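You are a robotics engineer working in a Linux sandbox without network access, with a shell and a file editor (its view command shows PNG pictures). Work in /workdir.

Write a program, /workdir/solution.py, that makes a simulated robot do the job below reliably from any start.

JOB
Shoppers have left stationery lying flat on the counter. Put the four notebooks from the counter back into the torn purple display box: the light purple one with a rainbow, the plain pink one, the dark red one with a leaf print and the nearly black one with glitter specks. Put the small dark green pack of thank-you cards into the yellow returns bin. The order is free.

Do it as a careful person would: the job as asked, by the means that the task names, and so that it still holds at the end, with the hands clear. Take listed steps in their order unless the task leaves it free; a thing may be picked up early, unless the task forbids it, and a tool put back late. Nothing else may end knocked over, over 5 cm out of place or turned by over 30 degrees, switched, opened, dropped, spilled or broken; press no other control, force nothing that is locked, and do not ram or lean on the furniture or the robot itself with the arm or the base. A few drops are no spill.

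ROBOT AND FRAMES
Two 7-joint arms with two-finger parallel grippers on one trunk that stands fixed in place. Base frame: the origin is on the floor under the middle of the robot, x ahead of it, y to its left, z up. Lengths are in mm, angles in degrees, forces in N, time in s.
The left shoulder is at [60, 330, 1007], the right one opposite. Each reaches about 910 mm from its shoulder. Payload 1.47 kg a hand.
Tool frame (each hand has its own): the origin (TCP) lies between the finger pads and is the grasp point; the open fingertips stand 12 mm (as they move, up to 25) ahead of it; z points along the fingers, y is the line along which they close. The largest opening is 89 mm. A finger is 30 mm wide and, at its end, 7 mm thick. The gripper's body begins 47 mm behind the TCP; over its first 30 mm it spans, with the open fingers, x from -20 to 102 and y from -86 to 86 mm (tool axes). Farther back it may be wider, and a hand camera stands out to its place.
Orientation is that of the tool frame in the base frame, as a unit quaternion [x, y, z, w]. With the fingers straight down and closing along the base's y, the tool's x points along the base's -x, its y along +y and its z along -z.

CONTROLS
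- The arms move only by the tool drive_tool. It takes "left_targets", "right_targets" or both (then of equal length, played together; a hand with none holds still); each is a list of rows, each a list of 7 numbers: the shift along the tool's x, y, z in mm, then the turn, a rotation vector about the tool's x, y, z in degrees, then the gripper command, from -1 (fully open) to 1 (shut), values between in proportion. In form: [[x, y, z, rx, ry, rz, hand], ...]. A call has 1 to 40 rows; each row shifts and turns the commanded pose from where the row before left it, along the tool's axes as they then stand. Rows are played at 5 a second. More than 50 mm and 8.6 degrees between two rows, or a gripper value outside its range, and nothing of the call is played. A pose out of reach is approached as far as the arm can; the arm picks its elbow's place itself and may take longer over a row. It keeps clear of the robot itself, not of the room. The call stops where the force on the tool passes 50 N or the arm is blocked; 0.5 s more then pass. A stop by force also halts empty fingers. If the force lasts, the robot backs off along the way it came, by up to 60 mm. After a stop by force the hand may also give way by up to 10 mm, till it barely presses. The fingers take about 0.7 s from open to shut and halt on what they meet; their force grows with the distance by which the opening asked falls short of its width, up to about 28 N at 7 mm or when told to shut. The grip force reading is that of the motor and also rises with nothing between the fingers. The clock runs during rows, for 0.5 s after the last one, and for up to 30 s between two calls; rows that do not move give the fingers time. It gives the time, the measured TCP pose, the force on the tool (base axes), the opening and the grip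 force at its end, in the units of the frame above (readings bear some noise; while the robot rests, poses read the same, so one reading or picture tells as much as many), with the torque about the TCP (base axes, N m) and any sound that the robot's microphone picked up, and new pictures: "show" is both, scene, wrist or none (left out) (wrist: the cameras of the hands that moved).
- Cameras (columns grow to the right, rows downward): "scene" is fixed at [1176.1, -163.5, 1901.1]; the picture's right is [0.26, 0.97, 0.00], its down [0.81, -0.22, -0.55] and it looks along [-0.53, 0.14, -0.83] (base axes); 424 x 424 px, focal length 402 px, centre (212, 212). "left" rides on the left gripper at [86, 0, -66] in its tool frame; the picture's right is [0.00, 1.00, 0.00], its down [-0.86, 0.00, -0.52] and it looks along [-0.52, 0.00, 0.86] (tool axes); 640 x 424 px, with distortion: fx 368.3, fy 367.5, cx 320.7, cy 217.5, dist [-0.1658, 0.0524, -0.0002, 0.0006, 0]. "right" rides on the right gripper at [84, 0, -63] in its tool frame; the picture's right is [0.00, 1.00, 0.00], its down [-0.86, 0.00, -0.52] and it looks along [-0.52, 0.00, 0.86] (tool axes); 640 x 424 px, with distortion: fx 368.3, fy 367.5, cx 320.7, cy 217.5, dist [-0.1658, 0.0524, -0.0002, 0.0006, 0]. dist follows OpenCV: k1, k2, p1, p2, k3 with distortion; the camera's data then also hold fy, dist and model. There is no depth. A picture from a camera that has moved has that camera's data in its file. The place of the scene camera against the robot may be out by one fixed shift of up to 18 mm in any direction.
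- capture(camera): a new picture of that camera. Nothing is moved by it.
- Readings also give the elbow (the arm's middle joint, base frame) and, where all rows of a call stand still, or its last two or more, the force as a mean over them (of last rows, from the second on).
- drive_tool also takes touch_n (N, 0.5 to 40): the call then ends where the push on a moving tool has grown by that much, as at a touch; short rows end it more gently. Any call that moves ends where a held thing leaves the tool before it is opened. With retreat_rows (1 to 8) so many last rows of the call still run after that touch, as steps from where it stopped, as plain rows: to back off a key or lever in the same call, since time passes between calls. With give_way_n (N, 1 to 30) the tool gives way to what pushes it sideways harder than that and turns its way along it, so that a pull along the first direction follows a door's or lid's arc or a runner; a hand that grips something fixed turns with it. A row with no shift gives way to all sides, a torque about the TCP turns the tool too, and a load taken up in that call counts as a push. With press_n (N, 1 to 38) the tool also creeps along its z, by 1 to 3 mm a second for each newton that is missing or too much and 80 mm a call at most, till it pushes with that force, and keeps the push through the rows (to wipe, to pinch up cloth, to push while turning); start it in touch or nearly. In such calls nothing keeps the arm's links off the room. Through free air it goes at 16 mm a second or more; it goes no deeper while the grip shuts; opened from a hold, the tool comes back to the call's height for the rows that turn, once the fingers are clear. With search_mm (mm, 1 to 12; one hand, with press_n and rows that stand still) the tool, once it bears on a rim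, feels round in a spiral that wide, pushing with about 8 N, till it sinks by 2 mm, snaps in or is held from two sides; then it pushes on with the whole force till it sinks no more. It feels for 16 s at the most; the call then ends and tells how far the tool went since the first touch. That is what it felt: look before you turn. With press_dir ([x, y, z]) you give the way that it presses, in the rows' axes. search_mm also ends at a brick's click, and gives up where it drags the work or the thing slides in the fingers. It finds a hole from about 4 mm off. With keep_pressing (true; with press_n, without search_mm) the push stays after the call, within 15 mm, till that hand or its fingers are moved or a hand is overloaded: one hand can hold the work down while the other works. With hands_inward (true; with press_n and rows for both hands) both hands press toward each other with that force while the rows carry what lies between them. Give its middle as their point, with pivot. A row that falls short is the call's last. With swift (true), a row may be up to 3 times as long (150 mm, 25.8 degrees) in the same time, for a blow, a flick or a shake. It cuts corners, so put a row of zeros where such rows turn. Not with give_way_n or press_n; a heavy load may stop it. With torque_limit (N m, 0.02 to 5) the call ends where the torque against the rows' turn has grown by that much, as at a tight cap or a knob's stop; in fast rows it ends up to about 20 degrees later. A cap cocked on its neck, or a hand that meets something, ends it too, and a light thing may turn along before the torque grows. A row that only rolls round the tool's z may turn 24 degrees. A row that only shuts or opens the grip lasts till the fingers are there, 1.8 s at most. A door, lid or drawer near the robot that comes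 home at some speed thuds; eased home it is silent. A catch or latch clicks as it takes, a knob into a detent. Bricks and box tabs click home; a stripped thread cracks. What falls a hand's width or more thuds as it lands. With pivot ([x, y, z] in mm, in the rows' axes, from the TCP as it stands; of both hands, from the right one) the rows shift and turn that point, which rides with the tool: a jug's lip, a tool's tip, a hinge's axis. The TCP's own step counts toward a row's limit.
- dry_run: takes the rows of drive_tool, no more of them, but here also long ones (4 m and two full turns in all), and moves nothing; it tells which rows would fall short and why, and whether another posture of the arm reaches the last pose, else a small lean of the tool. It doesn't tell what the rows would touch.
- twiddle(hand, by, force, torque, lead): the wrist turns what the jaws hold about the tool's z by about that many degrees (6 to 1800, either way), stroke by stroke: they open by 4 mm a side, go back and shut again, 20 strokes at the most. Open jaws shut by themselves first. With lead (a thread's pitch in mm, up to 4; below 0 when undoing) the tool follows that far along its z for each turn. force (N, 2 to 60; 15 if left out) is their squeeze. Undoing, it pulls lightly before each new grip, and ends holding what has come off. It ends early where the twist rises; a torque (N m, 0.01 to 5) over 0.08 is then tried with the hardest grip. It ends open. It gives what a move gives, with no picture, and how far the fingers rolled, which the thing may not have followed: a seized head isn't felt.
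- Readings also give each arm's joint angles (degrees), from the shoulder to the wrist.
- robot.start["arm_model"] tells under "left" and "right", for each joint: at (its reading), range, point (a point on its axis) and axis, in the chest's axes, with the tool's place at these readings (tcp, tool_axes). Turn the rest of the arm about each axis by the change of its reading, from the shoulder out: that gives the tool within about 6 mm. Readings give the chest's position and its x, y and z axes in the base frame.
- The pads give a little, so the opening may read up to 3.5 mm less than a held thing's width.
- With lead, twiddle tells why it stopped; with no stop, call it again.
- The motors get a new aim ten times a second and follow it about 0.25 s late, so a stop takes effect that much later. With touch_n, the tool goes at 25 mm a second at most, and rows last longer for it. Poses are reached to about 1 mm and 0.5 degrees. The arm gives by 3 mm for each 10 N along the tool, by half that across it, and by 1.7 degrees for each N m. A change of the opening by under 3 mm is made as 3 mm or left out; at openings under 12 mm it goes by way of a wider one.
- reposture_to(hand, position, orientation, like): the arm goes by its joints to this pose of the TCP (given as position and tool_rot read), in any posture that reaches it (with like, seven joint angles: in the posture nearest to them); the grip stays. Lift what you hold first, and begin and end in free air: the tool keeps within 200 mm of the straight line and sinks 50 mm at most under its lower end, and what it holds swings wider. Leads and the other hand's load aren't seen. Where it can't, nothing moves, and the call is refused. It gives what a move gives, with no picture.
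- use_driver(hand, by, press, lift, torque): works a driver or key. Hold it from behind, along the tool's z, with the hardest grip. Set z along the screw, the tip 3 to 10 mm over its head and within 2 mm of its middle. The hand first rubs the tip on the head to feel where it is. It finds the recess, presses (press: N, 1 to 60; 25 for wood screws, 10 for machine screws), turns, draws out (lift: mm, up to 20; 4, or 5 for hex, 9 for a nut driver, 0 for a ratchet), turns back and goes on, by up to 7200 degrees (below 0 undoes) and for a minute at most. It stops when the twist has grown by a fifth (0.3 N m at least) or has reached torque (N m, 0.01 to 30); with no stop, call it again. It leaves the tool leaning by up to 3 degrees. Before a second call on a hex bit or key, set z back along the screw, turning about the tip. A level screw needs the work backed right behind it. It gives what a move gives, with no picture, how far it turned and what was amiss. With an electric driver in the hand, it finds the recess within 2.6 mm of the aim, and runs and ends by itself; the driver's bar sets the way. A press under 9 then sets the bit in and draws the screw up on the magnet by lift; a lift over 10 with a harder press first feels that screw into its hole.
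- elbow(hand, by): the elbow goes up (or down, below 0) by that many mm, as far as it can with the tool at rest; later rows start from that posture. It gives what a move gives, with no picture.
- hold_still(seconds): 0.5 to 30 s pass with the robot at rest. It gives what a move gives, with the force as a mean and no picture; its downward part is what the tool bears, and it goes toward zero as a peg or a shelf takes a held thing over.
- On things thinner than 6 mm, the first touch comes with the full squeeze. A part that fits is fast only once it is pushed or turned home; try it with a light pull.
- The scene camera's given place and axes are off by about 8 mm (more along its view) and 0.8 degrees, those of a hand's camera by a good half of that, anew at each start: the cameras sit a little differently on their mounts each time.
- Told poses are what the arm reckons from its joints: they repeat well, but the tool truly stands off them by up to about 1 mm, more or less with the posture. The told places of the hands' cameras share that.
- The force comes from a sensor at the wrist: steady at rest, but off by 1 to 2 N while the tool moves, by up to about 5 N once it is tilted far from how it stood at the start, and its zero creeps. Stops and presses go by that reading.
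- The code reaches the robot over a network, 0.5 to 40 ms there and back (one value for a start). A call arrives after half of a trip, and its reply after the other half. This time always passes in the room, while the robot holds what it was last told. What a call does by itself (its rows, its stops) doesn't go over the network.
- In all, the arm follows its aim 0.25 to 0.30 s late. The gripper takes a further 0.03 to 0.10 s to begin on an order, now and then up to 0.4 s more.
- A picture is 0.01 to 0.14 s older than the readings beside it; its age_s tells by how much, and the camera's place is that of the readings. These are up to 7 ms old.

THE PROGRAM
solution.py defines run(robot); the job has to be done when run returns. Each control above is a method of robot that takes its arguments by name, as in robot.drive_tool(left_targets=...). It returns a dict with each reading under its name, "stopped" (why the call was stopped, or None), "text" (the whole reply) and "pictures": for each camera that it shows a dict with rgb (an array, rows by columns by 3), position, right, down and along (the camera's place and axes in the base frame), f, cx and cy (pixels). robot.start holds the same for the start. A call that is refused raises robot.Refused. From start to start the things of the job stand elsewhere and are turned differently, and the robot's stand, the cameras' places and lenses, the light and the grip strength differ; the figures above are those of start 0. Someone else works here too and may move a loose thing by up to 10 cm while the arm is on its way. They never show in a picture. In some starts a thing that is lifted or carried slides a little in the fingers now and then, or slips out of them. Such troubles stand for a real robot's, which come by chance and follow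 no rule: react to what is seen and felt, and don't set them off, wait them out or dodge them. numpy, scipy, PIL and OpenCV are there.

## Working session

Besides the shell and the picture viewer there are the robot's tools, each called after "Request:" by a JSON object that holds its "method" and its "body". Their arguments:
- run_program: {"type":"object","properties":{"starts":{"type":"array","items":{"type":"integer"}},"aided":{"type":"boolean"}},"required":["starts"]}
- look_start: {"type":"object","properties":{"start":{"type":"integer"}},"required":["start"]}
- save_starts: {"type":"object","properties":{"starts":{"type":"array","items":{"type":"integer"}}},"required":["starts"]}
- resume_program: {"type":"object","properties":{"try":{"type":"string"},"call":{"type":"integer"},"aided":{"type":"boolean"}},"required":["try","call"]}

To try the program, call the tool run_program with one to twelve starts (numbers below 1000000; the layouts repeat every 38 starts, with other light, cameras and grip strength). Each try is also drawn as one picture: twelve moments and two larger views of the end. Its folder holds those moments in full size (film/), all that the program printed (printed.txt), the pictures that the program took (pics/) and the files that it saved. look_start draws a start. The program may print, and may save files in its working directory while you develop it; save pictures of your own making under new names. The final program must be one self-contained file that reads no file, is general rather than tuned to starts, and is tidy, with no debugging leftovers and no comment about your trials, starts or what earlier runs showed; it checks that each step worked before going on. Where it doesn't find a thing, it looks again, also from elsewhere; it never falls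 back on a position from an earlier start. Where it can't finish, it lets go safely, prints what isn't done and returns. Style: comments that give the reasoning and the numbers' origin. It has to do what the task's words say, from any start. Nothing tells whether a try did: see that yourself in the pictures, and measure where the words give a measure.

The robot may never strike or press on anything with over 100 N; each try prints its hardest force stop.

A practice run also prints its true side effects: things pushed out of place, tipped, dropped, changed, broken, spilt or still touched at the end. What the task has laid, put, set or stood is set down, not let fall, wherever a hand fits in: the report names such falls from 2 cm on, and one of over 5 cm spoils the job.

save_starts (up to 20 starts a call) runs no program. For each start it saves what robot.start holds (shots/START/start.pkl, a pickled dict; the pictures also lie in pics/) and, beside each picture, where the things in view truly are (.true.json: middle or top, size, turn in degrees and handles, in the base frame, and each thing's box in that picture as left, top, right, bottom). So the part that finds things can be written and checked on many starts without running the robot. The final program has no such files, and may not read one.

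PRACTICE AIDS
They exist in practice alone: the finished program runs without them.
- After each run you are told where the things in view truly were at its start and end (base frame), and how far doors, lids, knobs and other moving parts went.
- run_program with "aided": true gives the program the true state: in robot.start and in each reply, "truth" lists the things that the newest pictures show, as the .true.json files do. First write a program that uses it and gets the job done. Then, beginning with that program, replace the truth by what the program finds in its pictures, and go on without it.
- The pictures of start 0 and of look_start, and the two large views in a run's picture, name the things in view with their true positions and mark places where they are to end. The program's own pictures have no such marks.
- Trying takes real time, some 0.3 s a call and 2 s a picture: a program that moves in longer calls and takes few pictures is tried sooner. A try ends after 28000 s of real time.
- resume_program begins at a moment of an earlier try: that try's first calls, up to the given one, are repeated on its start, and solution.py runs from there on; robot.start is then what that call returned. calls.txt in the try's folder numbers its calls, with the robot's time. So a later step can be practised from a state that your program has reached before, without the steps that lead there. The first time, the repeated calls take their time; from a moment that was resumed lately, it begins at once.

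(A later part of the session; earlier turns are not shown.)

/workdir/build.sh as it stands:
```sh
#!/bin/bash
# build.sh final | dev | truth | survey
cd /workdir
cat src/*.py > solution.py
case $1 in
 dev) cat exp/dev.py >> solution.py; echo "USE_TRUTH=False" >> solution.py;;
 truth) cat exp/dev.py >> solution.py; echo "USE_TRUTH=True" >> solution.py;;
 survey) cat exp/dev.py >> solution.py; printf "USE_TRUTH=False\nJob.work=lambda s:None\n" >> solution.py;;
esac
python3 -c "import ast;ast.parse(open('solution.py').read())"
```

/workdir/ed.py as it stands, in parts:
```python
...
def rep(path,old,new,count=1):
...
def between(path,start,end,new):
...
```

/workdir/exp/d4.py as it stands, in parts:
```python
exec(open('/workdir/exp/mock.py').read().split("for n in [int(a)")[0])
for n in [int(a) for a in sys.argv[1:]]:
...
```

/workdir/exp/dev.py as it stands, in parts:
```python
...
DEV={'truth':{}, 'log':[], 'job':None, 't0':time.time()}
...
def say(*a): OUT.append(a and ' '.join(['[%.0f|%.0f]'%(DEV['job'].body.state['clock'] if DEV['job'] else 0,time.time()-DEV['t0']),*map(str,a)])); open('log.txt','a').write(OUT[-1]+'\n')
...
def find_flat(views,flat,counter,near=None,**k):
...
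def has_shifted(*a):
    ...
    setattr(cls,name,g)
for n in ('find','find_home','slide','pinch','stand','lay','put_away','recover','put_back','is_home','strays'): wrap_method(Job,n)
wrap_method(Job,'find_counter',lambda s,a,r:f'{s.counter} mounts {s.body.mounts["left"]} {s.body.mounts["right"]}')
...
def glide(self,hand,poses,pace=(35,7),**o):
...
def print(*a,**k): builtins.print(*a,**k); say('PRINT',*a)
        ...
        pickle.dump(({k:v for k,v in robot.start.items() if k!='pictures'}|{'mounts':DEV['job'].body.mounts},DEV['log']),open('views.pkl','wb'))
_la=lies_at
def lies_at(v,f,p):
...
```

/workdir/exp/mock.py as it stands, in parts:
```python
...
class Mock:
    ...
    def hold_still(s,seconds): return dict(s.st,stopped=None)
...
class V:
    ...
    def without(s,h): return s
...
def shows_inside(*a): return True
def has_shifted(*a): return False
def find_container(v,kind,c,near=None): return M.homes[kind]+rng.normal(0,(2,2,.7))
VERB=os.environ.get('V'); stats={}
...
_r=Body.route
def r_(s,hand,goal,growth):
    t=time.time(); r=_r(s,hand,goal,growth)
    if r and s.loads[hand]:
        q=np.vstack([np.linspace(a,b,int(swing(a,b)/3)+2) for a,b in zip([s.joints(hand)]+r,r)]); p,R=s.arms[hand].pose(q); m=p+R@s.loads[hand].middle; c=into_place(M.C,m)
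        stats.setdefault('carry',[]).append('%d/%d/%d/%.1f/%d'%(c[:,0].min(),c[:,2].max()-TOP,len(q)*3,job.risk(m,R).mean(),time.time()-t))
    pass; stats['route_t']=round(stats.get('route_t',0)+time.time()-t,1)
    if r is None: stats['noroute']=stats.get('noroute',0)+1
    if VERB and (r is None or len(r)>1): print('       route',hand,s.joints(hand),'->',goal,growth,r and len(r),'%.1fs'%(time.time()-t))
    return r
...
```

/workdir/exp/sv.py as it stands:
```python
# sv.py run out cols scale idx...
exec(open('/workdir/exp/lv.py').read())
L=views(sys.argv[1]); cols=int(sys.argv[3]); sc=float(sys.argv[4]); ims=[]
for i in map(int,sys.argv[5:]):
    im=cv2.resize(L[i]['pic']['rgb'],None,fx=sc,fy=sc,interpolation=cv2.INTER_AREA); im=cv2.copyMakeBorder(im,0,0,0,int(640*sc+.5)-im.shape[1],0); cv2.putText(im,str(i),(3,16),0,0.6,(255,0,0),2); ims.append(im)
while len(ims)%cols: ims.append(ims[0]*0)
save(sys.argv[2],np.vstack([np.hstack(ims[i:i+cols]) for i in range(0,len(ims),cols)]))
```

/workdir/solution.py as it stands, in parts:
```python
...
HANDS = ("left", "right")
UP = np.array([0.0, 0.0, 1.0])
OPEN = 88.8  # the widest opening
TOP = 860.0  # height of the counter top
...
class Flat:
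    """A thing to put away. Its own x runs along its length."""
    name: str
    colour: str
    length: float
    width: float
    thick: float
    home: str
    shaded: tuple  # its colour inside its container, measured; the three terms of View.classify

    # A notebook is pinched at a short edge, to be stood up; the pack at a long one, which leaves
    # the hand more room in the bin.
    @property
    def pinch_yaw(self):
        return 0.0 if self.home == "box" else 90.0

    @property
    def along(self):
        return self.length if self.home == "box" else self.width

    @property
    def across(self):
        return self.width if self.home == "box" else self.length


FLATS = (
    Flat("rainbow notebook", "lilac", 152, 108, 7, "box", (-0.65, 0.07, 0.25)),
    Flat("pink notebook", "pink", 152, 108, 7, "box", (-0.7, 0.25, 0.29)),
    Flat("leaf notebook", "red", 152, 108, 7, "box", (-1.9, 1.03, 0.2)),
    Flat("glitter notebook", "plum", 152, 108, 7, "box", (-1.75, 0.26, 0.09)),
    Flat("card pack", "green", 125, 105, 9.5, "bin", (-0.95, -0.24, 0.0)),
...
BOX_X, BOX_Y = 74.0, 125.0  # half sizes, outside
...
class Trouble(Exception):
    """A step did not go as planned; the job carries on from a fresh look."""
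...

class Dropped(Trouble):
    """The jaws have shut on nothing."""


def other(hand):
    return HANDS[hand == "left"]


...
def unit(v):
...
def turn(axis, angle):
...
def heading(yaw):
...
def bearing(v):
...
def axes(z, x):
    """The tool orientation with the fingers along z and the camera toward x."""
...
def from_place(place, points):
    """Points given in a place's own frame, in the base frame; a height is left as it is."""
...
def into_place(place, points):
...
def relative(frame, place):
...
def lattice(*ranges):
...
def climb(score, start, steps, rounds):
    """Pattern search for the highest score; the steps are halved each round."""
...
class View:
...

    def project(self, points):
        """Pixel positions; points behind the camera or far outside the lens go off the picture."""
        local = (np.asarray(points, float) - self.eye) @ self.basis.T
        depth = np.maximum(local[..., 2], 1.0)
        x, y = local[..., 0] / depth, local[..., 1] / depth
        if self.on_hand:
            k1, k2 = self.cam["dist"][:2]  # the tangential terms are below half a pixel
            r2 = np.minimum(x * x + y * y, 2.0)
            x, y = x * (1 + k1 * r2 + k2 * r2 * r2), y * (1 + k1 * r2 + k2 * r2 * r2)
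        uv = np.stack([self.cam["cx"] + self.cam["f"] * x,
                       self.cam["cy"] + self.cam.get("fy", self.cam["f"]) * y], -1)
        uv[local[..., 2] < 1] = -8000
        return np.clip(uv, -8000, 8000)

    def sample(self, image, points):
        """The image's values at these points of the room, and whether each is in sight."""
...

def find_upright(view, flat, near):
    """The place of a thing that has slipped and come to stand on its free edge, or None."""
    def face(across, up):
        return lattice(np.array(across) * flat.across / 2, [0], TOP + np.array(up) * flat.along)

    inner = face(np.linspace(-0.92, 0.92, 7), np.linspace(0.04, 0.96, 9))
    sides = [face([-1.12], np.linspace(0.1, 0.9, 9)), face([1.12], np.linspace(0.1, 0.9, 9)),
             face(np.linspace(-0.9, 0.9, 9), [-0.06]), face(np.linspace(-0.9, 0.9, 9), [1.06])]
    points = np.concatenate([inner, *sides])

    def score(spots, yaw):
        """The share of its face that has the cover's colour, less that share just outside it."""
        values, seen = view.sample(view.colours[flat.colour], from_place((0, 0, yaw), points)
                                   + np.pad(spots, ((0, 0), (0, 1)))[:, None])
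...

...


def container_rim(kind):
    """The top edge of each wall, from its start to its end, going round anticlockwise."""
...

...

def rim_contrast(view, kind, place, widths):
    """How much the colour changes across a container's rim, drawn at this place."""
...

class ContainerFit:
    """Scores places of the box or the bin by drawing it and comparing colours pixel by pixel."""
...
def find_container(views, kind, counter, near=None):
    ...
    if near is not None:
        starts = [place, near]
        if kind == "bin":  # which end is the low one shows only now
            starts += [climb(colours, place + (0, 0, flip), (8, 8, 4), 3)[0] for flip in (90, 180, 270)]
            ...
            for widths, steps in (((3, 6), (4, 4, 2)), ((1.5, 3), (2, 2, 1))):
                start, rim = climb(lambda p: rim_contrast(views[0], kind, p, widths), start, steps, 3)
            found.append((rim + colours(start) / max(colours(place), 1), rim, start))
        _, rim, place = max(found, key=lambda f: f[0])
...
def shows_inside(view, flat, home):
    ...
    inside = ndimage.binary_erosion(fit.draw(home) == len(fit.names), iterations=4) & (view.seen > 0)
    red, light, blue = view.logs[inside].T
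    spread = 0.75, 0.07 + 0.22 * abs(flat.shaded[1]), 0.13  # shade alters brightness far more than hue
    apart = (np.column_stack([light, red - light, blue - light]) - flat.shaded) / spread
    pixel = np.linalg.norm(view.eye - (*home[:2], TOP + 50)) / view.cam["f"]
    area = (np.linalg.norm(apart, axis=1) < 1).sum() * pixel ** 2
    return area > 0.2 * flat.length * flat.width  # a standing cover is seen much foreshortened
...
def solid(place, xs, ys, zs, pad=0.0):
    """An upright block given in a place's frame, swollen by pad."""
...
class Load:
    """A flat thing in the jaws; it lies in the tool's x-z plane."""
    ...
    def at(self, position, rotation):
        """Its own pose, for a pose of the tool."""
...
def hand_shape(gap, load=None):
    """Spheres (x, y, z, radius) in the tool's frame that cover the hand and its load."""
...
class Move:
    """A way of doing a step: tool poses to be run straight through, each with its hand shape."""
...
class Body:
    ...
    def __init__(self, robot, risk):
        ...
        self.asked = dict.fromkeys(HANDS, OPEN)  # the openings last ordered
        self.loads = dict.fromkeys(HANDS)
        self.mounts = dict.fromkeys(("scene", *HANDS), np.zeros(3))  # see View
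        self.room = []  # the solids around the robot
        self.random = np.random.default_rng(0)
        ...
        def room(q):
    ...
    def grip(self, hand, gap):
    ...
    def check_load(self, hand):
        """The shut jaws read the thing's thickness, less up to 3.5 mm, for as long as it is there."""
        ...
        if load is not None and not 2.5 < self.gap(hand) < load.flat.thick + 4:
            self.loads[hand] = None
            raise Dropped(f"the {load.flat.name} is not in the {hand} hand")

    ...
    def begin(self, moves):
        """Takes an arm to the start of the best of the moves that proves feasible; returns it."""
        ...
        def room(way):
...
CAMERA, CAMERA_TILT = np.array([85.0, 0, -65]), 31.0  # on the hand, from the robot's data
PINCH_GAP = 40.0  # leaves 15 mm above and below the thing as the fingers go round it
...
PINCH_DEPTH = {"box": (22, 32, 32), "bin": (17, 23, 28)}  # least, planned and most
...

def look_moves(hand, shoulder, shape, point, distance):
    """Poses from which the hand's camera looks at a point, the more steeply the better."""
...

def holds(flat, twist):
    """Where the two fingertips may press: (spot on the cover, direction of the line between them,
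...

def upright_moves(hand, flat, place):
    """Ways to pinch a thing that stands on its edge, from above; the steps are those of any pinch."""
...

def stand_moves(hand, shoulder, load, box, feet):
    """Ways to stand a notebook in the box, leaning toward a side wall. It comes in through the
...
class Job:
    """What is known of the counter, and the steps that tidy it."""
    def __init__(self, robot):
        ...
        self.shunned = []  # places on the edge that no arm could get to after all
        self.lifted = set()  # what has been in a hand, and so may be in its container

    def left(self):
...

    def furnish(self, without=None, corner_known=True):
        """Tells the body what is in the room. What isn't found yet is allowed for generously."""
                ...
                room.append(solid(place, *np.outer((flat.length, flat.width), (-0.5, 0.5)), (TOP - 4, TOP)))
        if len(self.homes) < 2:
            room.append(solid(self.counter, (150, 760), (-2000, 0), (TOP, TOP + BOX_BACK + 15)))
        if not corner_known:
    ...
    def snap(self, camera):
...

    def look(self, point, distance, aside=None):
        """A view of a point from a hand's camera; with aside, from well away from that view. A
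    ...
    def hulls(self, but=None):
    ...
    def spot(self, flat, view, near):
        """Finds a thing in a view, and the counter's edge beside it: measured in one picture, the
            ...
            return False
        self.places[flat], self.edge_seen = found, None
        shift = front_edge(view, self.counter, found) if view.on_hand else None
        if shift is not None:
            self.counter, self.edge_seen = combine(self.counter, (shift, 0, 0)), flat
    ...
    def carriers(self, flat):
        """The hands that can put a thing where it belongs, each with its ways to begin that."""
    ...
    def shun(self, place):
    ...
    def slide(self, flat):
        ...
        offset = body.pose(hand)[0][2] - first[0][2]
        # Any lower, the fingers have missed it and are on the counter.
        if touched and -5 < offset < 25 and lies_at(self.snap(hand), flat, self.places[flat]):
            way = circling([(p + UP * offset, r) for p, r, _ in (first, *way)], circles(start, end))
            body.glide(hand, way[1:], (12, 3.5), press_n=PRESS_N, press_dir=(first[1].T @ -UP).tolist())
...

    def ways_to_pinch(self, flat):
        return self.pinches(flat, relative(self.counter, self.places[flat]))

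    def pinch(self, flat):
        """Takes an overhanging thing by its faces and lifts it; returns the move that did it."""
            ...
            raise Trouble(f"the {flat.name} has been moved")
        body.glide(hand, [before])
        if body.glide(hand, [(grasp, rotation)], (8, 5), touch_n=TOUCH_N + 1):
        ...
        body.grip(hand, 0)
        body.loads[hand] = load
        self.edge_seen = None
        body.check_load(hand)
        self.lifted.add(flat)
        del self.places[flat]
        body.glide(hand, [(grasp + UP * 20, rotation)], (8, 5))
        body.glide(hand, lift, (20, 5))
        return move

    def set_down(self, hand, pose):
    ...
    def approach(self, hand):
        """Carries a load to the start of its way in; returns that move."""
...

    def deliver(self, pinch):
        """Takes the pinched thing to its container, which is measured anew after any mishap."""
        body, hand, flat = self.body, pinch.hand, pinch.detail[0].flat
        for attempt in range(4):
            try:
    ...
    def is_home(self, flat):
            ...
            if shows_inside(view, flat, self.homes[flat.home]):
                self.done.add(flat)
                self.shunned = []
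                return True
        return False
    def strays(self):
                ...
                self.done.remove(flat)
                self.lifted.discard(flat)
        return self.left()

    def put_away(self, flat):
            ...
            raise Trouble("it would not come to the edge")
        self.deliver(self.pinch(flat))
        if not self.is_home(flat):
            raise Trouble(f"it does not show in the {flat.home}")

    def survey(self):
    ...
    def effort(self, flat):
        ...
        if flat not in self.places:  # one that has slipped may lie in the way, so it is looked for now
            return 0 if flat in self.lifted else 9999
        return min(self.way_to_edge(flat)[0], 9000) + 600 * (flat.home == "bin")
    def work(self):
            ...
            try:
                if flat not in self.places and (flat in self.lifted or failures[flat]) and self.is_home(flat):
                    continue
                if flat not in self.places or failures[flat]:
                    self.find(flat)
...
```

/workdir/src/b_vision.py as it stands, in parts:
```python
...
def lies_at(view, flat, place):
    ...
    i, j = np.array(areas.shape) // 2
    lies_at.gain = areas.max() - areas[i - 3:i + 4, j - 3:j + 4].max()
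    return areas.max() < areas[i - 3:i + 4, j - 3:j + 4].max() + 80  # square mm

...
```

View /workdir/o.png

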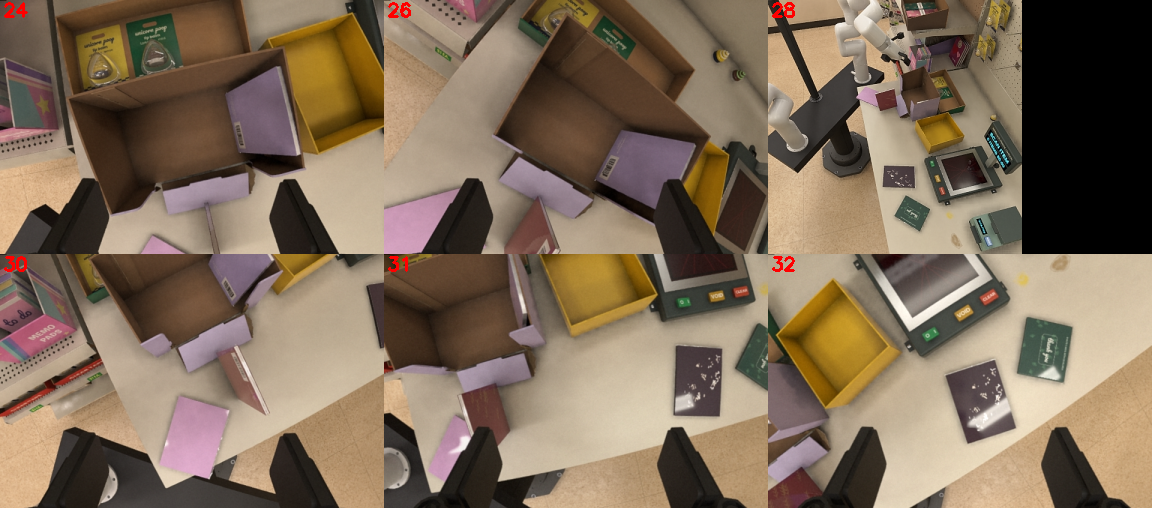

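```bash
cd /workdir; cat > /tmp/e7.py <<'EOF'
import sys; sys.path.insert(0,'/workdir')
from ed import *
rep('b','''    lies_at.gain = areas.max() - areas[i - 3:i + 4, j - 3:j + 4].max()
''','')
between('b','def find_upright(','def container_rim(','''def outline_contrast(view, starts, ends, widths):
    """How much the colour changes across these straight edges, 0 to 1."""
    points = np.linspace(starts, ends, 24)[1:-1]
    out = np.cross(points - view.eye, ends - starts)
    out /= np.linalg.norm(out, axis=-1, keepdims=True)
    logs, seen = view.sample(view.logs, points + np.outer((1, -1), widths)[..., None, None, None] * out)
    change = np.tanh(2 * np.linalg.norm(logs[0] - logs[1], axis=-1)) * seen[0] * seen[1]
    return np.average(change.mean((0, 1)), weights=np.linalg.norm(ends - starts, axis=1))


def upright(flat, x, y, yaw, lean):
    """The pose, like that of a load, of a thing that stands on its free edge."""
    return (np.array([x, y, TOP + flat.along / 2 * np.cos(np.radians(lean))]),
            turn(heading(yaw), lean) @ axes(-UP, heading(yaw)))


def find_upright(views, flat, near):
    """The pose of a thing that has slipped and come to stand or lean on its edge, or None."""
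    half = np.array([flat.across, 0, flat.along]) / 2
    grid = lattice(np.linspace(-1.15, 1.15, 10), [0], np.linspace(-1.09, 1.09, 12))
    inner = abs(grid).max(1) < 1
    corners = np.array([(1, 0, 1), (1, 0, -1), (-1, 0, -1), (-1, 0, 1)]) * half
    tints = [np.maximum(view.colours[flat.colour], view.in_shade(flat)) for view in views]

    def colours(spots, yaw, lean):
        """The share of its face that has the cover's colour, less that share just outside it.
        A view counts by how squarely it sees that face."""
        middle, rotation = upright(flat, 0, 0, yaw, lean)
        middles = np.pad(spots, ((0, 0), (0, 1))) + middle
        total = weight = 0
        for view, tint in zip(views, tints):
            values, seen = view.sample(tint, middles[:, None] + grid * half @ rotation.T)
            square = abs(unit(view.eye - middles.mean(0)) @ rotation[:, 1])
            values *= seen
            total += square * (values[:, inner].mean(1) - values[:, ~inner].mean(1))
            weight += square * seen.mean(1)
        return total / np.maximum(weight, 0.8)

    def outline(place):
        middle, rotation = upright(flat, *place)
        starts = middle + corners @ rotation.T
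        return np.mean([outline_contrast(view, starts, np.roll(starts, 1, 0), (3, 6)) for view in views])

    spots, starts = near[:2] + lattice(*[np.arange(-150, 151, 12.0)] * 2), []
    for yaw, lean in lattice(np.arange(0, 180, 15), (-40, -20, 0, 20, 40)):
        scores = colours(spots, yaw, lean)
        starts.append((scores.max(), *spots[np.argmax(scores)], yaw, lean))
    place, quality = max((climb(lambda p: colours(p[None, :2], *p[2:])[0] + outline(p), start[1:], (6, 6, 6, 6), 3)
                          for start in sorted(starts)[-5:]), key=lambda found: found[1])
    find_upright.last = place, quality, outline(place)
    return upright(flat, *place) if quality > 0.8 and abs(place[3]) < 60 else None


''')
between('b','def rim_contrast(','class ContainerFit','')
rep('b','''                start, rim = climb(lambda p: rim_contrast(views[0], kind, p, widths), start, steps, 3)
''','''                start, rim = climb(lambda p: outline_contrast(views[0], *from_place(p, edges), widths),
                                   start, steps, 3)
''')
rep('b','''        starts = [place, near]
''','''        starts, edges = [place, near], container_rim(kind).transpose(1, 0, 2)
''')
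rep('b','''    red, light, blue = view.logs[inside].T
    spread = 0.75, 0.07 + 0.22 * abs(flat.shaded[1]), 0.13  # shade alters brightness far more than hue
    apart = (np.column_stack([light, red - light, blue - light]) - flat.shaded) / spread
''','')
rep('b','area = (np.linalg.norm(apart, axis=1) < 1).sum() * pixel ** 2','area = view.in_shade(flat)[inside].sum() * pixel ** 2')
rep('b','''    def project(self, points):''','''    def in_shade(self, flat):
        """The pixels that have the colour of a thing's cover when it is turned from the light."""
        red, light, blue = np.moveaxis(self.logs, 2, 0)
        spread = 0.75, 0.07 + 0.22 * abs(flat.shaded[1]), 0.13  # shade alters brightness far more than hue
        apart = (np.dstack([light, red - light, blue - light]) - flat.shaded) / spread
        return np.linalg.norm(apart, axis=2) < 1

    def project(self, points):''')
rep('a','# its colour inside its container, measured','# its colour in shade, measured')

between('g','def look_moves(','def holds(','''def look_moves(hand, shoulder, shape, point, distance, facing=None):
    """Poses from which the hand's camera looks at a point, the more steeply the better; or
    aslant, and facing about the given way."""
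    out = bearing(point - shoulder)
    slants = ([(out, tilt, 3 * tilt) for tilt in (0, 20, 40, 55)] if facing is None
              else [(facing + off, tilt, 3 * abs(off) - tilt) for off in (0, -30, 30) for tilt in (25, 42)])
    for (way, tilt, cost), spin, farther in itertools.product(slants, range(0, 360, 45), (0, 120)):
        along = turn(heading(way - 90), tilt) @ -UP
        rotation = axes(along, heading(out + spin)) @ turn((0, 1, 0), CAMERA_TILT)
        position = point - along * (distance + farther) - rotation @ CAMERA
        yield Move(hand, [(position, rotation, shape)], cost + farther / 2)


''')
between('g','def upright_moves(','def stand_moves(','''def upright_moves(hand, flat, middle, own):
    """Ways to pinch a thing that stands on its edge, from above; the steps are those of any pinch."""
    load = Load(flat, PINCH_DEPTH[flat.home][0] + 4)
    empty, full = hand_shape(PINCH_GAP), hand_shape(flat.thick, load)
    for rotation in (own, own @ turn(UP, 180)):
        grasp, out = middle - rotation @ load.middle, -rotation[:, 2]
        yield Move(hand, [(grasp + shift, rotation, shape) for shift, shape in (
            (out * 60 + UP * 50, empty), (out * 50, empty), (out * 3, empty),
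            (UP * 20, hand_shape(flat.thick)), (UP * 35, hand_shape(flat.thick)),
            (UP * 55, full))], 0.0, (load, grasp))


''')

rep('e','''        self.loads = dict.fromkeys(HANDS)
''','''        self.loads = dict.fromkeys(HANDS)
        self.lost = {}  # things that have slipped, each with its last pose in the hand
''')
rep('e','''            self.loads[hand] = None
            raise Dropped(''','''            self.loads[hand], self.lost[load.flat] = None, load.at(*self.pose(hand))
            raise Trouble(''')
between('a','class Dropped(','def other(','')

rep('h','''        self.lifted = set()  # what has been in a hand, and so may be in its container
''','''        self.doubted = None  # where the fingers last came down and the thing did not seem to be
''')
rep('h','def furnish(self, without=None, corner_known=True):','def furnish(self, without=None, corner_known=True, all_found=True):')
rep('h','''        if len(self.homes) < 2:
            room.append(solid(self.counter, (150, 760)''','''        if len(self.homes) < 2 or not all_found:
            room.append(solid(self.counter, (60, 760)''')
rep('h','def look(self, point, distance, aside=None):','def look(self, point, distance, aside=None, facing=None):')
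rep('h','shape, point, distance)','shape, point, distance, facing)')
rep('h','''        self.places[flat], self.edge_seen = found, None
''','''        self.places[flat], self.edge_seen = found, None
        self.body.lost.pop(flat, None)
''')
rep('h','''        # Any lower, the fingers have missed it and are on the counter.
        if touched and -5 < offset < 25 and lies_at(self.snap(hand), flat, self.places[flat]):
''','''        # Any lower, the fingers have missed it and are on the counter.
        if touched and -5 < offset < 25 and self.is_under(hand, flat):
''')
rep('h','''    def ways_to_pinch(self, flat):''','''    def is_under(self, hand, flat):
        """A stroke on a thing that has just been moved could push it off the counter, so it is
        checked with the fingers on it. A doubt that a fresh look has proved wrong is not repeated."""
        place = self.places[flat]
        if self.doubted is not None and np.hypot(*(place - self.doubted)[:2]) < 6:
            return True
        self.doubted = None if lies_at(self.snap(hand).without(self.hulls()), flat, place) else place
        return self.doubted is None

    def ways_to_pinch(self, flat):''')
between('h','    def pinch(self, flat):','        body.glide(hand, [before])','''    def pinch(self, move):
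        """From the start of its move, takes a thing by its faces and lifts it."""
        body, hand, (load, grasp) = self.body, move.hand, move.detail
        _, before, (_, rotation, _), _, *lift = move.steps
        flat, ahead = load.flat, rotation[:, 2]
        body.grip(hand, PINCH_GAP)
        if flat in self.places:  # the view is too flat to measure in, but shows if it has been moved
            seen = find_flat([self.snap(hand).without(self.hulls())], flat, self.counter, self.places[flat])
            if seen is not None and np.hypot(*(seen - self.places[flat])[:2]) > 22:
                self.places[flat] = seen
                raise Trouble(f"the {flat.name} has been moved")
''')
rep('h','''        body.loads[hand] = load
        self.edge_seen = None
        body.check_load(hand)
        self.lifted.add(flat)
        del self.places[flat]
''','''        body.loads[hand], self.last_pinch, self.edge_seen = load, move, None
        self.places.pop(flat, None)
        body.lost.pop(flat, None)
        body.check_load(hand)
''')
rep('h','''        body.glide(hand, lift, (20, 5))
        return move
''','''        body.glide(hand, lift, (20, 5))
''')
rep('h','''    def deliver(self, pinch):
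        """Takes the pinched thing to its container, which is measured anew after any mishap."""
        body, hand, flat = self.body, pinch.hand, pinch.detail[0].flat
''','''    def deliver(self, hand):
        """Takes a load to its container, which is measured anew after any mishap."""
        body, flat = self.body, self.body.loads[hand].flat
''')
rep('h','''                self.lifted.discard(flat)
''','')
rep('h','''                self.done.add(flat)
''','''                self.done.add(flat)
                self.body.lost.pop(flat, None)
''')
rep('h','''        self.deliver(self.pinch(flat))
        if not self.is_home(flat):
            raise Trouble(f"it does not show in the {flat.home}")
''','''        try:
            move = self.body.begin(self.ways_to_pinch(flat))
        except NoWay:
            self.shun(relative(self.counter, self.places[flat]))
            raise
        self.pinch(move)
        self.deliver(move.hand)
        if not self.is_home(flat):
            raise Trouble(f"it does not show in the {flat.home}")

    def retrieve(self, flat):
        """Looks for a thing where it has slipped. Mostly it lies flat again. If it stands on its
        edge, which shows best from the sides, it is taken from above and put away."""
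        body, (middle, rotation) = self.body, self.body.lost[flat]
        self.furnish(all_found=False)
        views = [None]
        for _ in range(2):
            views.append(self.look(middle, 400, aside=views[-1]))
            if self.spot(flat, views[-1], middle):
                return
        for side in (1, -1):
            with contextlib.suppress(NoWay):
                views.append(self.look(middle, 440, facing=bearing(side * rotation[:, 1])))
        self.furnish()
        pose = find_upright(views[1:], flat, middle)
        if pose is not None and (abs(into_place(self.homes["box"], pose[0])[:2]) > (BOX_X, BOX_Y)).any():
            move = body.begin(replace(move, onward=ways) for hand, ways in self.carriers(flat).items()
                              for move in upright_moves(hand, flat, *pose))
            self.pinch(move)
            self.deliver(move.hand)
''')
rep('h','return 0 if flat in self.lifted else 9999','return 0 if flat in self.body.lost else 9999')
rep('h','''                if flat not in self.places and (flat in self.lifted or failures[flat]) and self.is_home(flat):
                    continue
''','''                if flat in self.body.lost:
                    self.retrieve(flat)
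                if flat not in self.places and failures[flat] and self.is_home(flat):
                    continue
''')
EOF
python3 /tmp/e7.py; python3 - <<'EOF'
s=open('/workdir/exp/dev.py').read()
s=s.replace("'is_home','strays')","'is_home','strays','retrieve')")
s=s.replace("_la=lies_at","""_fu=find_upright
def find_upright(vs,f,n):
    find_upright.last=None; r=_fu(vs,f,n); say('  UPRIGHT',f.name,[v.index for v in vs],'near',n,r is not None,find_upright.last); DEV['log'][vs[-1].index]['upright']=(f.name,n,[v.index for v in vs]); return r
_la=lies_at""")
open('/workdir/exp/dev.py','w').write(s)
s=open('/workdir/exp/mock.py').read()
s=s.replace("def has_shifted(*a): return False","def has_shifted(*a): return False\ndef lies_at(*a): return True").replace("def r_(s,hand,goal,growth):","def r_(s,hand,goal,growth):")
open('/workdir/exp/mock.py','w').write(s)
EOF
cat > exp/x7.py <<'EOF'
# practice: let the first notebook go on purpose, once, at some spot before the box; stop when it is done
_stand=Job.stand
def stand(self,hand):
    if DEV.get('dropped'): return _stand(self,hand)
    DEV['dropped']=True; body=self.body; move=self.approach(hand); load=body.loads[hand]
    k=int(abs(self.robot.start['left_position'][0]*10+self.homes['box'][1]))%len(CASES) if PICK is None else PICK
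    x,y,h,yaw=CASES[k]; say('PRINT deliberate',CASES[k])
    R=turn(UP,yaw)@move.steps[-3][1]; R=axes(-UP,R[:,0]); p=from_place(self.homes['box'],(x,y,TOP+h))-R@load.foot
    body.glide(hand,[(p+UP*max(0,70-h),R),(p,R)],(12,4)); body.grip(hand,OPEN); self.robot.hold_still(seconds=1); body.check_load(hand)
Job.stand=stand
_ih=Job.is_home
def is_home(self,flat):
    r=_ih(self,flat)
    if r: self.done=set(FLATS); self.strays=lambda:[]
    return r
Job.is_home=is_home
PICK=None
CASES=[(-205,0,3,0),(-165,0,4,80),(-120,0,70,0),(-180,20,50,20)]
EOF
./build.sh dev; cat exp/x7.py >> solution.py; export OMP_NUM_THREADS=1; (python3 exp/mock.py 13 16 > tmp/m1.txt 2>&1 &) ; python3 exp/mock.py 2 21 > tmp/m2.txt 2>&1; sleep 30; cat tmp/m1.txt tmp/m2.txt | cut -c1-300
```

```text
13 done 5 {'begin': 26, 'route_t': 62.6, 'slide': 8, 'pinch': 5, 'stand': 4, 'carry': ['88/151/144/1.4/5', '91/128/93/0.2/0', '86/290/219/3.3/4', '83/139/144/0.3/0', '75/161/60/1.4/0'], 'noroute': 10, 'lay': 1} clock 324 calls 172 cpu 119
2 done 5 {'begin': 26, 'route_t': 5.0, 'slide': 8, 'pinch': 5, 'stand': 4, 'carry': ['83/294/129/2.8/1', '83/333/243/2.7/0', '84/335/117/2.7/1', '74/279/162/2.0/0', '75/161/123/1.4/0'], 'lay': 1} clock 317 calls 168 cpu 64
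21 done 5 {'begin': 26, 'route_t': 3.7, 'slide': 8, 'pinch': 5, 'stand': 4, 'carry': ['94/152/135/0.7/0', '89/159/132/0.7/0', '82/138/129/0.4/0', '79/161/75/1.5/0', '86/129/117/0.1/0'], 'lay': 1} clock 301 calls 157 cpu 86
```

Request:
{"method": "run_program", "body": {"starts": [20,22,23,24,25,27], "aided": true}}

```text
start 20: the program ran to its end; ended at 150 s after 102 calls; force stops 0; side effects: none; picture: runs/027_start20/film.png
truly, at the start (base frame, mm): rainbow notebook middle [310.0, 170.0, 863.0], turned -90.0 degrees; torn display box top [561.0, 260.0, 863.0], turned -90.0 degrees; plain notebook middle [276.0, 364.0, 863.0], turned 19.0 degrees; leaf notebook middle [308.0, 30.0, 863.0], turned -91.0 degrees; glitter notebook middle [301.0, -149.0, 863.0], turned -58.0 degrees; small thank-you card pack middle [443.0, -451.0, 865.0], turned 5.0 degrees; returns bin middle [510.0, -3.0, 902.0], turned -83.0 degrees; price checker switch middle [506.0, -163.0, 899.0], turned to 12.0 degrees (shut -12.0, open 12.0); void key middle [506.0, -240.0, 898.0], slid to -0.0 (shut 0.0, open 3.0); clear key middle [506.0, -300.0, 898.0], slid to -0.0 (shut 0.0, open 3.0)
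truly, at the end (base frame, mm): rainbow notebook middle [310.0, 170.0, 863.0], turned -90.0 degrees; torn display box top [561.0, 260.0, 863.0], turned -90.0 degrees; plain notebook middle [572.0, 160.0, 937.0], turned 2.0 degrees; leaf notebook middle [308.0, 30.0, 863.0], turned -91.0 degrees; glitter notebook middle [301.0, -149.0, 863.0], turned -58.0 degrees; small thank-you card pack middle [443.0, -451.0, 865.0], turned 5.0 degrees; returns bin middle [510.0, -3.0, 902.0], turned -83.0 degrees
truly, parts that move: price checker switch turns from -12 (shut) to 12 (open) degrees: 12 at the start, 12 to 12 on the way, 12 at the end; void key slides from 0 (shut) to 3 (open) mm: -0 at the start, -0 to -0 on the way, -0 at the end; clear key slides from 0 (shut) to 3 (open) mm: -0 at the start, -0 to -0 on the way, -0 at the end; torn box flap turns from 88 (shut) to 0 (open) degrees: -0 at the start, -0 to -0 on the way, -0 at the end; top stock chest drawer slides from 0 (shut) to 615 (open) mm: 0 at the start, 0 to 0 on the way, 0 at the end; second stock chest drawer slides from 0 (shut) to 615 (open) mm: 0 at the start, 0 to 0 on the way, 0 at the end
pink notebook: the pink notebook is not in the left hand

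start 22: the program ran to its end; ended at 165 s after 116 calls; force stops 0; side effects: none; picture: runs/027_start22/film.png
truly, at the start (base frame, mm): rainbow notebook middle [398.0, 39.0, 863.0], turned 124.0 degrees; torn display box top [531.0, 263.0, 863.0], turned -45.0 degrees; plain notebook middle [286.0, 182.0, 863.0], turned -125.0 degrees; leaf notebook middle [501.0, -114.0, 863.0], turned 40.0 degrees; glitter notebook middle [637.0, -207.0, 863.0], turned 134.0 degrees; small thank-you card pack middle [835.0, -327.0, 865.0], turned -43.0 degrees; returns bin middle [702.0, 52.0, 902.0], turned -50.0 degrees
truly, at the end (base frame, mm): rainbow notebook middle [398.0, 39.0, 863.0], turned 124.0 degrees; torn display box top [531.0, 262.0, 863.0], turned -45.0 degrees; plain notebook middle [287.0, 182.0, 863.0], turned -125.0 degrees; leaf notebook middle [604.0, 195.0, 937.0], turned 47.0 degrees; glitter notebook middle [637.0, -207.0, 863.0], turned 134.0 degrees; small thank-you card pack middle [835.0, -327.0, 865.0], turned -43.0 degrees; returns bin middle [702.0, 52.0, 902.0], turned -50.0 degrees
truly, parts that move: torn box flap turns from 88 (shut) to 0 (open) degrees: -0 at the start, -0 to -0 on the way, 0 at the end; top stock chest drawer slides from 0 (shut) to 615 (open) mm: 0 at the start, 0 to 0 on the way, 0 at the end; price checker switch turns from -12 (shut) to 12 (open) degrees: 12 at the start, 12 to 12 on the way, 12 at the end; void key slides from 0 (shut) to 3 (open) mm: -0 at the start, -0 to -0 on the way, -0 at the end; clear key slides from 0 (shut) to 3 (open) mm: -0 at the start, -0 to -0 on the way, -0 at the end; left counter cupboard door turns from 0 (shut) to 108 (open) degrees: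 0 at the start, 0 to 0 on the way, 0 at the end; second stock chest drawer slides from 0 (shut) to 615 (open) mm: 0 at the start, 0 to 0 on the way, 0 at the end
leaf notebook: the leaf notebook is not in the left hand

start 23: the program ran to its end; ended at 199 s after 135 calls; force stops 0; side effects: none; picture: runs/027_start23/film.png
truly, at the start (base frame, mm): rainbow notebook middle [446.0, -16.0, 863.0], turned 35.0 degrees; torn display box top [531.0, 192.0, 863.0], turned -45.0 degrees; plain notebook middle [250.0, 102.0, 863.0], turned 38.0 degrees; leaf notebook middle [537.0, -155.0, 863.0], turned -45.0 degrees; glitter notebook middle [618.0, -280.0, 863.0], turned 125.0 degrees; small thank-you card pack middle [797.0, -402.0, 865.0], turned 10.0 degrees; returns bin middle [693.0, 0.0, 902.0], turned -45.0 degrees; torn display box middle [530.0, 191.0, 944.0], turned -45.0 degrees; torn box flap middle [462.0, 111.0, 870.0], turned to -0.0 degrees (shut 88.0, open 0.0)
truly, at the end (base frame, mm): rainbow notebook middle [533.0, -136.0, 863.0], turned 51.0 degrees; torn display box top [531.0, 192.0, 863.0], turned -45.0 degrees; plain notebook middle [250.0, 102.0, 863.0], turned 38.0 degrees; leaf notebook middle [619.0, -236.0, 863.0], turned -39.0 degrees; glitter notebook middle [603.0, 125.0, 937.0], turned 47.0 degrees; small thank-you card pack middle [797.0, -403.0, 865.0], turned 11.0 degrees; returns bin middle [693.0, 0.0, 902.0], turned -45.0 degrees
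truly, parts that move: torn box flap turns from 88 (shut) to 0 (open) degrees: -0 at the start, -0 to -0 on the way, -0 at the end; price checker switch turns from -12 (shut) to 12 (open) degrees: 12 at the start, 12 to 12 on the way, 12 at the end; void key slides from 0 (shut) to 3 (open) mm: -0 at the start, -0 to -0 on the way, -0 at the end; clear key slides from 0 (shut) to 3 (open) mm: -0 at the start, -0 to -0 on the way, -0 at the end; left counter cupboard door turns from 0 (shut) to 108 (open) degrees: 0 at the start, 0 to 0 on the way, 0 at the end; top stock chest drawer slides from 0 (shut) to 615 (open) mm: 0 at the start, 0 to 0 on the way, 0 at the end; second stock chest drawer slides from 0 (shut) to 615 (open) mm: 0 at the start, 0 to 0 on the way, 0 at the end
glitter notebook: the glitter notebook is not in the left hand

start 24: the program ran to its end; ended at 114 s after 81 calls; force stops 0; side effects: none; picture: runs/027_start24/film.png
truly, at the start (base frame, mm): rainbow notebook middle [382.0, 190.0, 863.0], turned 87.0 degrees; torn display box top [611.0, 310.0, 863.0], turned -90.0 degrees; plain notebook middle [379.0, 436.0, 863.0], turned -168.0 degrees; leaf notebook middle [370.0, 60.0, 863.0], turned -90.0 degrees; glitter notebook middle [473.0, -89.0, 863.0], turned 2.0 degrees; small thank-you card pack middle [376.0, -502.0, 865.0], turned -5.0 degrees; returns bin middle [713.0, 57.0, 902.0], turned -96.0 degrees; price checker switch middle [556.0, -113.0, 899.0], turned to 12.0 degrees (shut -12.0, open 12.0); void key middle [556.0, -190.0, 898.0], slid to -0.0 (shut 0.0, open 3.0); clear key middle [556.0, -250.0, 898.0], slid to -0.0 (shut 0.0, open 3.0); torn box flap middle [505.0, 302.0, 870.0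], turned to -0.0 degrees (shut 88.0, open 0.0)
truly, at the end (base frame, mm): rainbow notebook middle [382.0, 190.0, 863.0], turned 87.0 degrees; torn display box top [611.0, 310.0, 863.0], turned -90.0 degrees; plain notebook middle [613.0, 209.0, 937.0], turned -178.0 degrees; leaf notebook middle [370.0, 60.0, 863.0], turned -90.0 degrees; glitter notebook middle [473.0, -89.0, 863.0], turned 2.0 degrees; small thank-you card pack middle [376.0, -502.0, 865.0], turned -5.0 degrees; returns bin middle [713.0, 57.0, 902.0], turned -96.0 degrees
truly, parts that move: price checker switch turns from -12 (shut) to 12 (open) degrees: 12 at the start, 12 to 12 on the way, 12 at the end; void key slides from 0 (shut) to 3 (open) mm: -0 at the start, -0 to -0 on the way, -0 at the end; clear key slides from 0 (shut) to 3 (open) mm: -0 at the start, -0 to -0 on the way, -0 at the end; torn box flap turns from 88 (shut) to 0 (open) degrees: -0 at the start, -0 to -0 on the way, -0 at the end; top stock chest drawer slides from 0 (shut) to 615 (open) mm: 0 at the start, 0 to 0 on the way, 0 at the end
pink notebook: the pink notebook is not in the left hand

start 25: the program ran to its end; ended at 207 s after 150 calls; force stops 0; side effects: none; picture: runs/027_start25/film.png
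truly, at the start (base frame, mm): rainbow notebook middle [453.0, -14.0, 863.0], turned -45.0 degrees; torn display box top [566.0, 227.0, 863.0], turned -45.0 degrees; plain notebook middle [372.0, 92.0, 863.0], turned -47.0 degrees; leaf notebook middle [567.0, -130.0, 863.0], turned -109.0 degrees; glitter notebook middle [742.0, -197.0, 863.0], turned 142.0 degrees; small thank-you card pack middle [830.0, -359.0, 865.0], turned -23.0 degrees; returns bin middle [728.0, 35.0, 902.0], turned -45.0 degrees
truly, at the end (base frame, mm): rainbow notebook middle [638.0, 174.0, 955.0], turned -142.0 degrees; torn display box top [566.0, 227.0, 863.0], turned -45.0 degrees; plain notebook middle [372.0, 92.0, 863.0], turned -47.0 degrees; leaf notebook middle [522.0, 151.0, 901.0], turned -63.0 degrees; glitter notebook middle [742.0, -197.0, 863.0], turned 142.0 degrees; small thank-you card pack middle [830.0, -359.0, 865.0], turned -23.0 degrees; returns bin middle [728.0, 35.0, 902.0], turned -45.0 degrees
truly, parts that move: torn box flap turns from 88 (shut) to 0 (open) degrees: -0 at the start, -0 to 1.6 on the way, -0 at the end; price checker switch turns from -12 (shut) to 12 (open) degrees: 12 at the start, 12 to 12 on the way, 12 at the end; void key slides from 0 (shut) to 3 (open) mm: -0 at the start, -0 to -0 on the way, -0 at the end; clear key slides from 0 (shut) to 3 (open) mm: -0 at the start, -0 to -0 on the way, -0 at the end; top stock chest drawer slides from 0 (shut) to 615 (open) mm: 0 at the start, 0 to 0 on the way, 0 at the end; left counter cupboard door turns from 0 (shut) to 108 (open) degrees: 0 at the start, 0 to 0 on the way, 0 at the end; print key slides from 0 (shut) to 3 (open) mm: -0 at the start, -0 to -0 on the way, -0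 at the end; second stock chest drawer slides from 0 (shut) to 615 (open) mm: 0 at the start, 0 to 0 on the way, 0 at the end
leaf notebook: the leaf notebook is not in the left hand
leaf notebook: the leaf notebook is not to be seen on the counter

start 27: the program ran to its end; ended at 148 s after 101 calls; force stops 0; side effects: none; picture: runs/027_start27/film.png
truly, at the start (base frame, mm): rainbow notebook middle [360.0, 220.0, 863.0], turned -90.0 degrees; torn display box top [611.0, 310.0, 863.0], turned -90.0 degrees; plain notebook middle [401.0, 402.0, 863.0], turned -41.0 degrees; leaf notebook middle [350.0, 64.0, 863.0], turned 118.0 degrees; glitter notebook middle [370.0, -90.0, 863.0], turned -90.0 degrees; small thank-you card pack middle [385.0, -418.0, 865.0], turned -62.0 degrees; returns bin middle [569.0, 55.0, 902.0], turned -94.0 degrees; torn box flap middle [505.0, 302.0, 870.0], turned to -0.0 degrees (shut 88.0, open 0.0); torn display box middle [610.0, 310.0, 944.0], turned -90.0 degrees; price checker switch middle [556.0, -113.0, 899.0], turned to 12.0 degrees (shut -12.0, open 12.0)
truly, at the end (base frame, mm): rainbow notebook middle [612.0, 210.0, 937.0], turned 2.0 degrees; torn display box top [611.0, 310.0, 863.0], turned -90.0 degrees; plain notebook middle [396.0, 410.0, 863.0], turned -45.0 degrees; leaf notebook middle [350.0, 64.0, 863.0], turned 118.0 degrees; glitter notebook middle [370.0, -90.0, 863.0], turned -90.0 degrees; small thank-you card pack middle [385.0, -418.0, 865.0], turned -62.0 degrees; returns bin middle [569.0, 55.0, 902.0], turned -94.0 degrees
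truly, parts that move: torn box flap turns from 88 (shut) to 0 (open) degrees: -0 at the start, -0 to -0 on the way, -0 at the end; price checker switch turns from -12 (shut) to 12 (open) degrees: 12 at the start, 12 to 12 on the way, 12 at the end; top stock chest drawer slides from 0 (shut) to 615 (open) mm: 0 at the start, 0 to 0 on the way, 0 at the end; void key slides from 0 (shut) to 3 (open) mm: -0 at the start, -0 to -0 on the way, -0 at the end; clear key slides from 0 (shut) to 3 (open) mm: -0 at the start, -0 to -0 on the way, -0 at the end; second stock chest drawer slides from 0 (shut) to 615 (open) mm: 0 at the start, 0 to 0 on the way, 0 at the end
rainbow notebook: the rainbow notebook is not in the left hand
```

```bash
cd /workdir; cat tmp/m1.txt | cut -c1-300 | tail -1; for d in runs/027*; do echo $d; sed -n '/deliberate/,$p' $d/log.txt | grep -E "PRINT|UPRIGHT|see [a-z]+ note|STOP|inside|pinch|REFUSED|glide" | cut -c1-190 | head -12; done
```

```text
16 done 5 {'begin': 27, 'route_t': 8.2, 'slide': 9, 'pinch': 5, 'stand': 4, 'carry': ['81/279/183/1.6/0', '88/309/168/2.1/0', '82/284/93/2.1/0', '75/371/177/2.5/2', '73/192/186/1.8/3'], 'lay': 1} clock 322 calls 170 cpu 81
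runs/027_start20
[81|120] PRINT deliberate (-120, 0, 70, 0)
[85|125] PRINT pink notebook: the pink notebook is not in the left hand
[101|148]   see pink notebook [18] NONE 
[103|151]   see pink notebook [19] NONE 
[113|164]   UPRIGHT pink notebook [18, 19, 20, 21] near [ 442.8  250.9 1006.7] True (array([336.3, 247.9, 183. ,  -1.5]), np.float64(1.4296201628207188), np.float64(0.5087619806138369))
[122|171] pinch call 81
[127|175]   glide touch_n  off [-0.8 -0.   0.4] F [-0.2, -0.3, 0.1] gap 40.0
[141|193]   glide touch_n touched off [ 0.5  0.5 12.2] F [-0.3, 0.0, 0.2] gap 6.7
[148|201]   see rainbow notebook [23] NONE 
[148|201]   see leaf notebook [23] NONE 
[148|201]   see glitter notebook [23] NONE 
[148|201]   inside pink notebook 23 True
runs/027_start22
[73|105] PRINT deliberate (-205, 0, 3, 0)
[77|111] PRINT leaf notebook: the leaf notebook is not in the left hand
[90|133]   see leaf notebook [18] err [-2.4  2.  -1. ] [ 135.1 -146.2   89.7]
[96|140]   see leaf notebook [19] err [ 0.2 -2.2 -0.4] [ 133.5 -150.9   90.3]
[101|148]   see leaf notebook [20] err [-3.3 -2.5 -0.4] [ 128.7 -148.7   90.3]
[105|152]   glide touch_n touched off [-0.2 -0.1 17.1] F [0.3, -0.2, 0.6] gap 88.8
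[108|156]   glide press_n  off [ 0.   0.4 -2.6] F [1.1, 0.4, 4.0] gap 89.6
[111|160]   see leaf notebook [22] err [-1.6  0.1  0.8] [  22.8 -119.9   77.5]
[112|163]   see leaf notebook [23] err [-1.7  0.1  0.5] [  24.2 -119.8   77.2]
[116|166]   glide touch_n touched off [-0.2  0.  15.6] F [-0.1, -0.4, 0.6] gap 88.8
[119|171]   glide press_n  off [ 1.3  1.  -1.2] F [0.0, -1.7, 7.0] gap 89.6
[122|173]   see leaf notebook [25] err [-2.5 -0.   0.6] [  28.6 -121.5   65.3]
runs/027_start23
[83|114] PRINT deliberate (-205, 0, 3, 0)
[88|120] PRINT glitter notebook: the glitter notebook is not in the left hand
[100|140]   see glitter notebook [21] err [-3.1  1.5 -0.2] [ 108.8 -137.9   95.3]
[105|145]   see glitter notebook [22] err [ 0.9 -1.7  0.1] [ 111.8 -143.    95.6]
[116|159]   see glitter notebook [23] err [-2.   1.8  0.1] [ 112.8 -138.5   95.7]
[121|164]   glide touch_n touched off [ 0.  -0.3 16.8] F [0.1, -0.6, 0.9] gap 88.8
[125|172]   glide press_n  off [ 0.3  1.3 -6.9] F [-1.7, 2.1, 7.2] gap 89.1
[128|175]   see glitter notebook [25] err [3.3 3.3 0.6] [  40.9 -268.6   83.1]
[130|178]   see glitter notebook [26] err [2.6 3.6 0.3] [  42.1 -267.9   82.9]
[134|181]   glide touch_n touched off [-0.1 -0.3 10.1] F [0.4, 0.0, 0.8] gap 88.8
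[136|184]   glide press_n  off [0.9 2.  0. ] F [-0.2, 2.1, 6.4] gap 89.1
[139|187]   see glitter notebook [28] err [2.4 3.4 0.1] [  22.4 -298.2   89.6]
runs/027_start24
[58|96] PRINT deliberate (-205, 0, 3, 0)
[62|101] PRINT pink notebook: the pink notebook is not in the left hand
[76|120]   see pink notebook [15] NONE 
[78|123]   see pink notebook [16] NONE 
[82|130]   UPRIGHT pink notebook [15, 16, 17, 18] near [407.7 299.5 938.2] True (array([407.7, 293.5,   0. ,  -1.5]), np.float64(1.5937202175347953), np.float64(0.7320123490232687))
[85|132] pinch call 61
[90|136]   glide touch_n  off [ 0.5  0.5 -0.4] F [0.1, 0.2, 0.0] gap 40.4
[103|153]   glide touch_n touched off [-0.8  0.1 12.5] F [-0.5, 0.1, 0.1] gap 6.8
[111|162]   see rainbow notebook [20] err [ 0.8 -4.3  0.1] [ 110.6 -345.8   -2.8]
[111|162]   see leaf notebook [20] err [-1.7 -0.7 -0.4] [  96.2 -472.2   -0.3]
[111|162]   see glitter notebook [20] err [-3.4 -4.5 -0.9] [ 197.7 -624.9   91.2]
[111|163]   inside pink notebook 20 True
runs/027_start25
[64|95] PRINT deliberate (-165, 0, 4, 80)
[72|106] PRINT leaf notebook: the leaf notebook is not in the left hand
[88|126]   see leaf notebook [15] NONE 
[90|128]   see leaf notebook [16] NONE 
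[95|138]   UPRIGHT leaf notebook [15, 16, 17, 18] near [454.1 104.9 943.6] False (array([512.6, 140.9, 121.5,  60.5]), np.float64(1.514885274337106), np.float64(0.7911506178287361))
[101|144]   see rainbow notebook [19] NONE 
[101|144]   see pink notebook [19] NONE 
[101|144]   see glitter notebook [19] NONE 
[101|144]   inside leaf notebook 19 False
[103|148]   see rainbow notebook [21] NONE 
[103|148]   see pink notebook [21] NONE 
[103|148]   see glitter notebook [21] NONE 
runs/027_start27
[85|125] PRINT deliberate (-205, 0, 3, 0)
[88|130] PRINT rainbow notebook: the rainbow notebook is not in the left hand
[105|153]   see rainbow notebook [18] NONE 
[107|155]   see rainbow notebook [19] NONE 
[112|164]   UPRIGHT rainbow notebook [18, 19, 20, 21] near [409.1 298.9 938.9] True (array([406.1, 297.4,  -3. ,  -1.5]), np.float64(1.4119653864453858), np.float64(0.6739227522451144))
[118|169] pinch call 79
[122|172]   glide touch_n  off [0.9 0.5 0.5] F [0.4, 0.4, -0.2] gap 40.0
[136|190]   glide touch_n touched off [-0.6 -0.8 12.7] F [0.3, 0.6, -0.2] gap 6.8
[143|198]   see pink notebook [23] NONE 
[143|198]   see leaf notebook [23] NONE 
[143|198]   see glitter notebook [23] NONE 
[143|198]   inside rainbow notebook 23 True
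```

```bash
cd /workdir; export OMP_NUM_THREADS=1; python3 - <<'EOF'
exec(open('/workdir/exp/lv.py').read())
L=views('027_start25'); print(len(L),[i for i,e in enumerate(L) if e['camera']=='left'][-4:])
EOF
python3 exp/sv.py 027_start25 o.png 3 0.6 15 17 18 19 21 -1; tail -14 runs/027_start25/log.txt | cut -c1-150
```

```text
43 [36, 37, 39, 41]
[198|258]   begin -> left cost 0 q [ 32.8 -10.8  -5.4 105.1 -29.5  71.5  66.6] 
[200|260]   see box [39] err [ 0.2 -0.  -0.4]
[200|261]   see pink notebook [39] NONE 
[200|261]   see glitter notebook [39] NONE 
[200|261]   see card pack [39] NONE 
[200|261]   inside rainbow notebook 39 False
[200|261] find_home box call 144
[202|263]   begin -> left cost 60 q [ 28.8 -18.7   6.3 114.9 -34.6  81.  123.5] 
[202|263]   see box [41] err [ 0.2 -4.   1.3]
[202|264]   see pink notebook [41] NONE 
[202|264]   see glitter notebook [41] NONE 
[202|264]   see card pack [41] NONE 
[202|264]   inside rainbow notebook 41 True
[207|267] end
```

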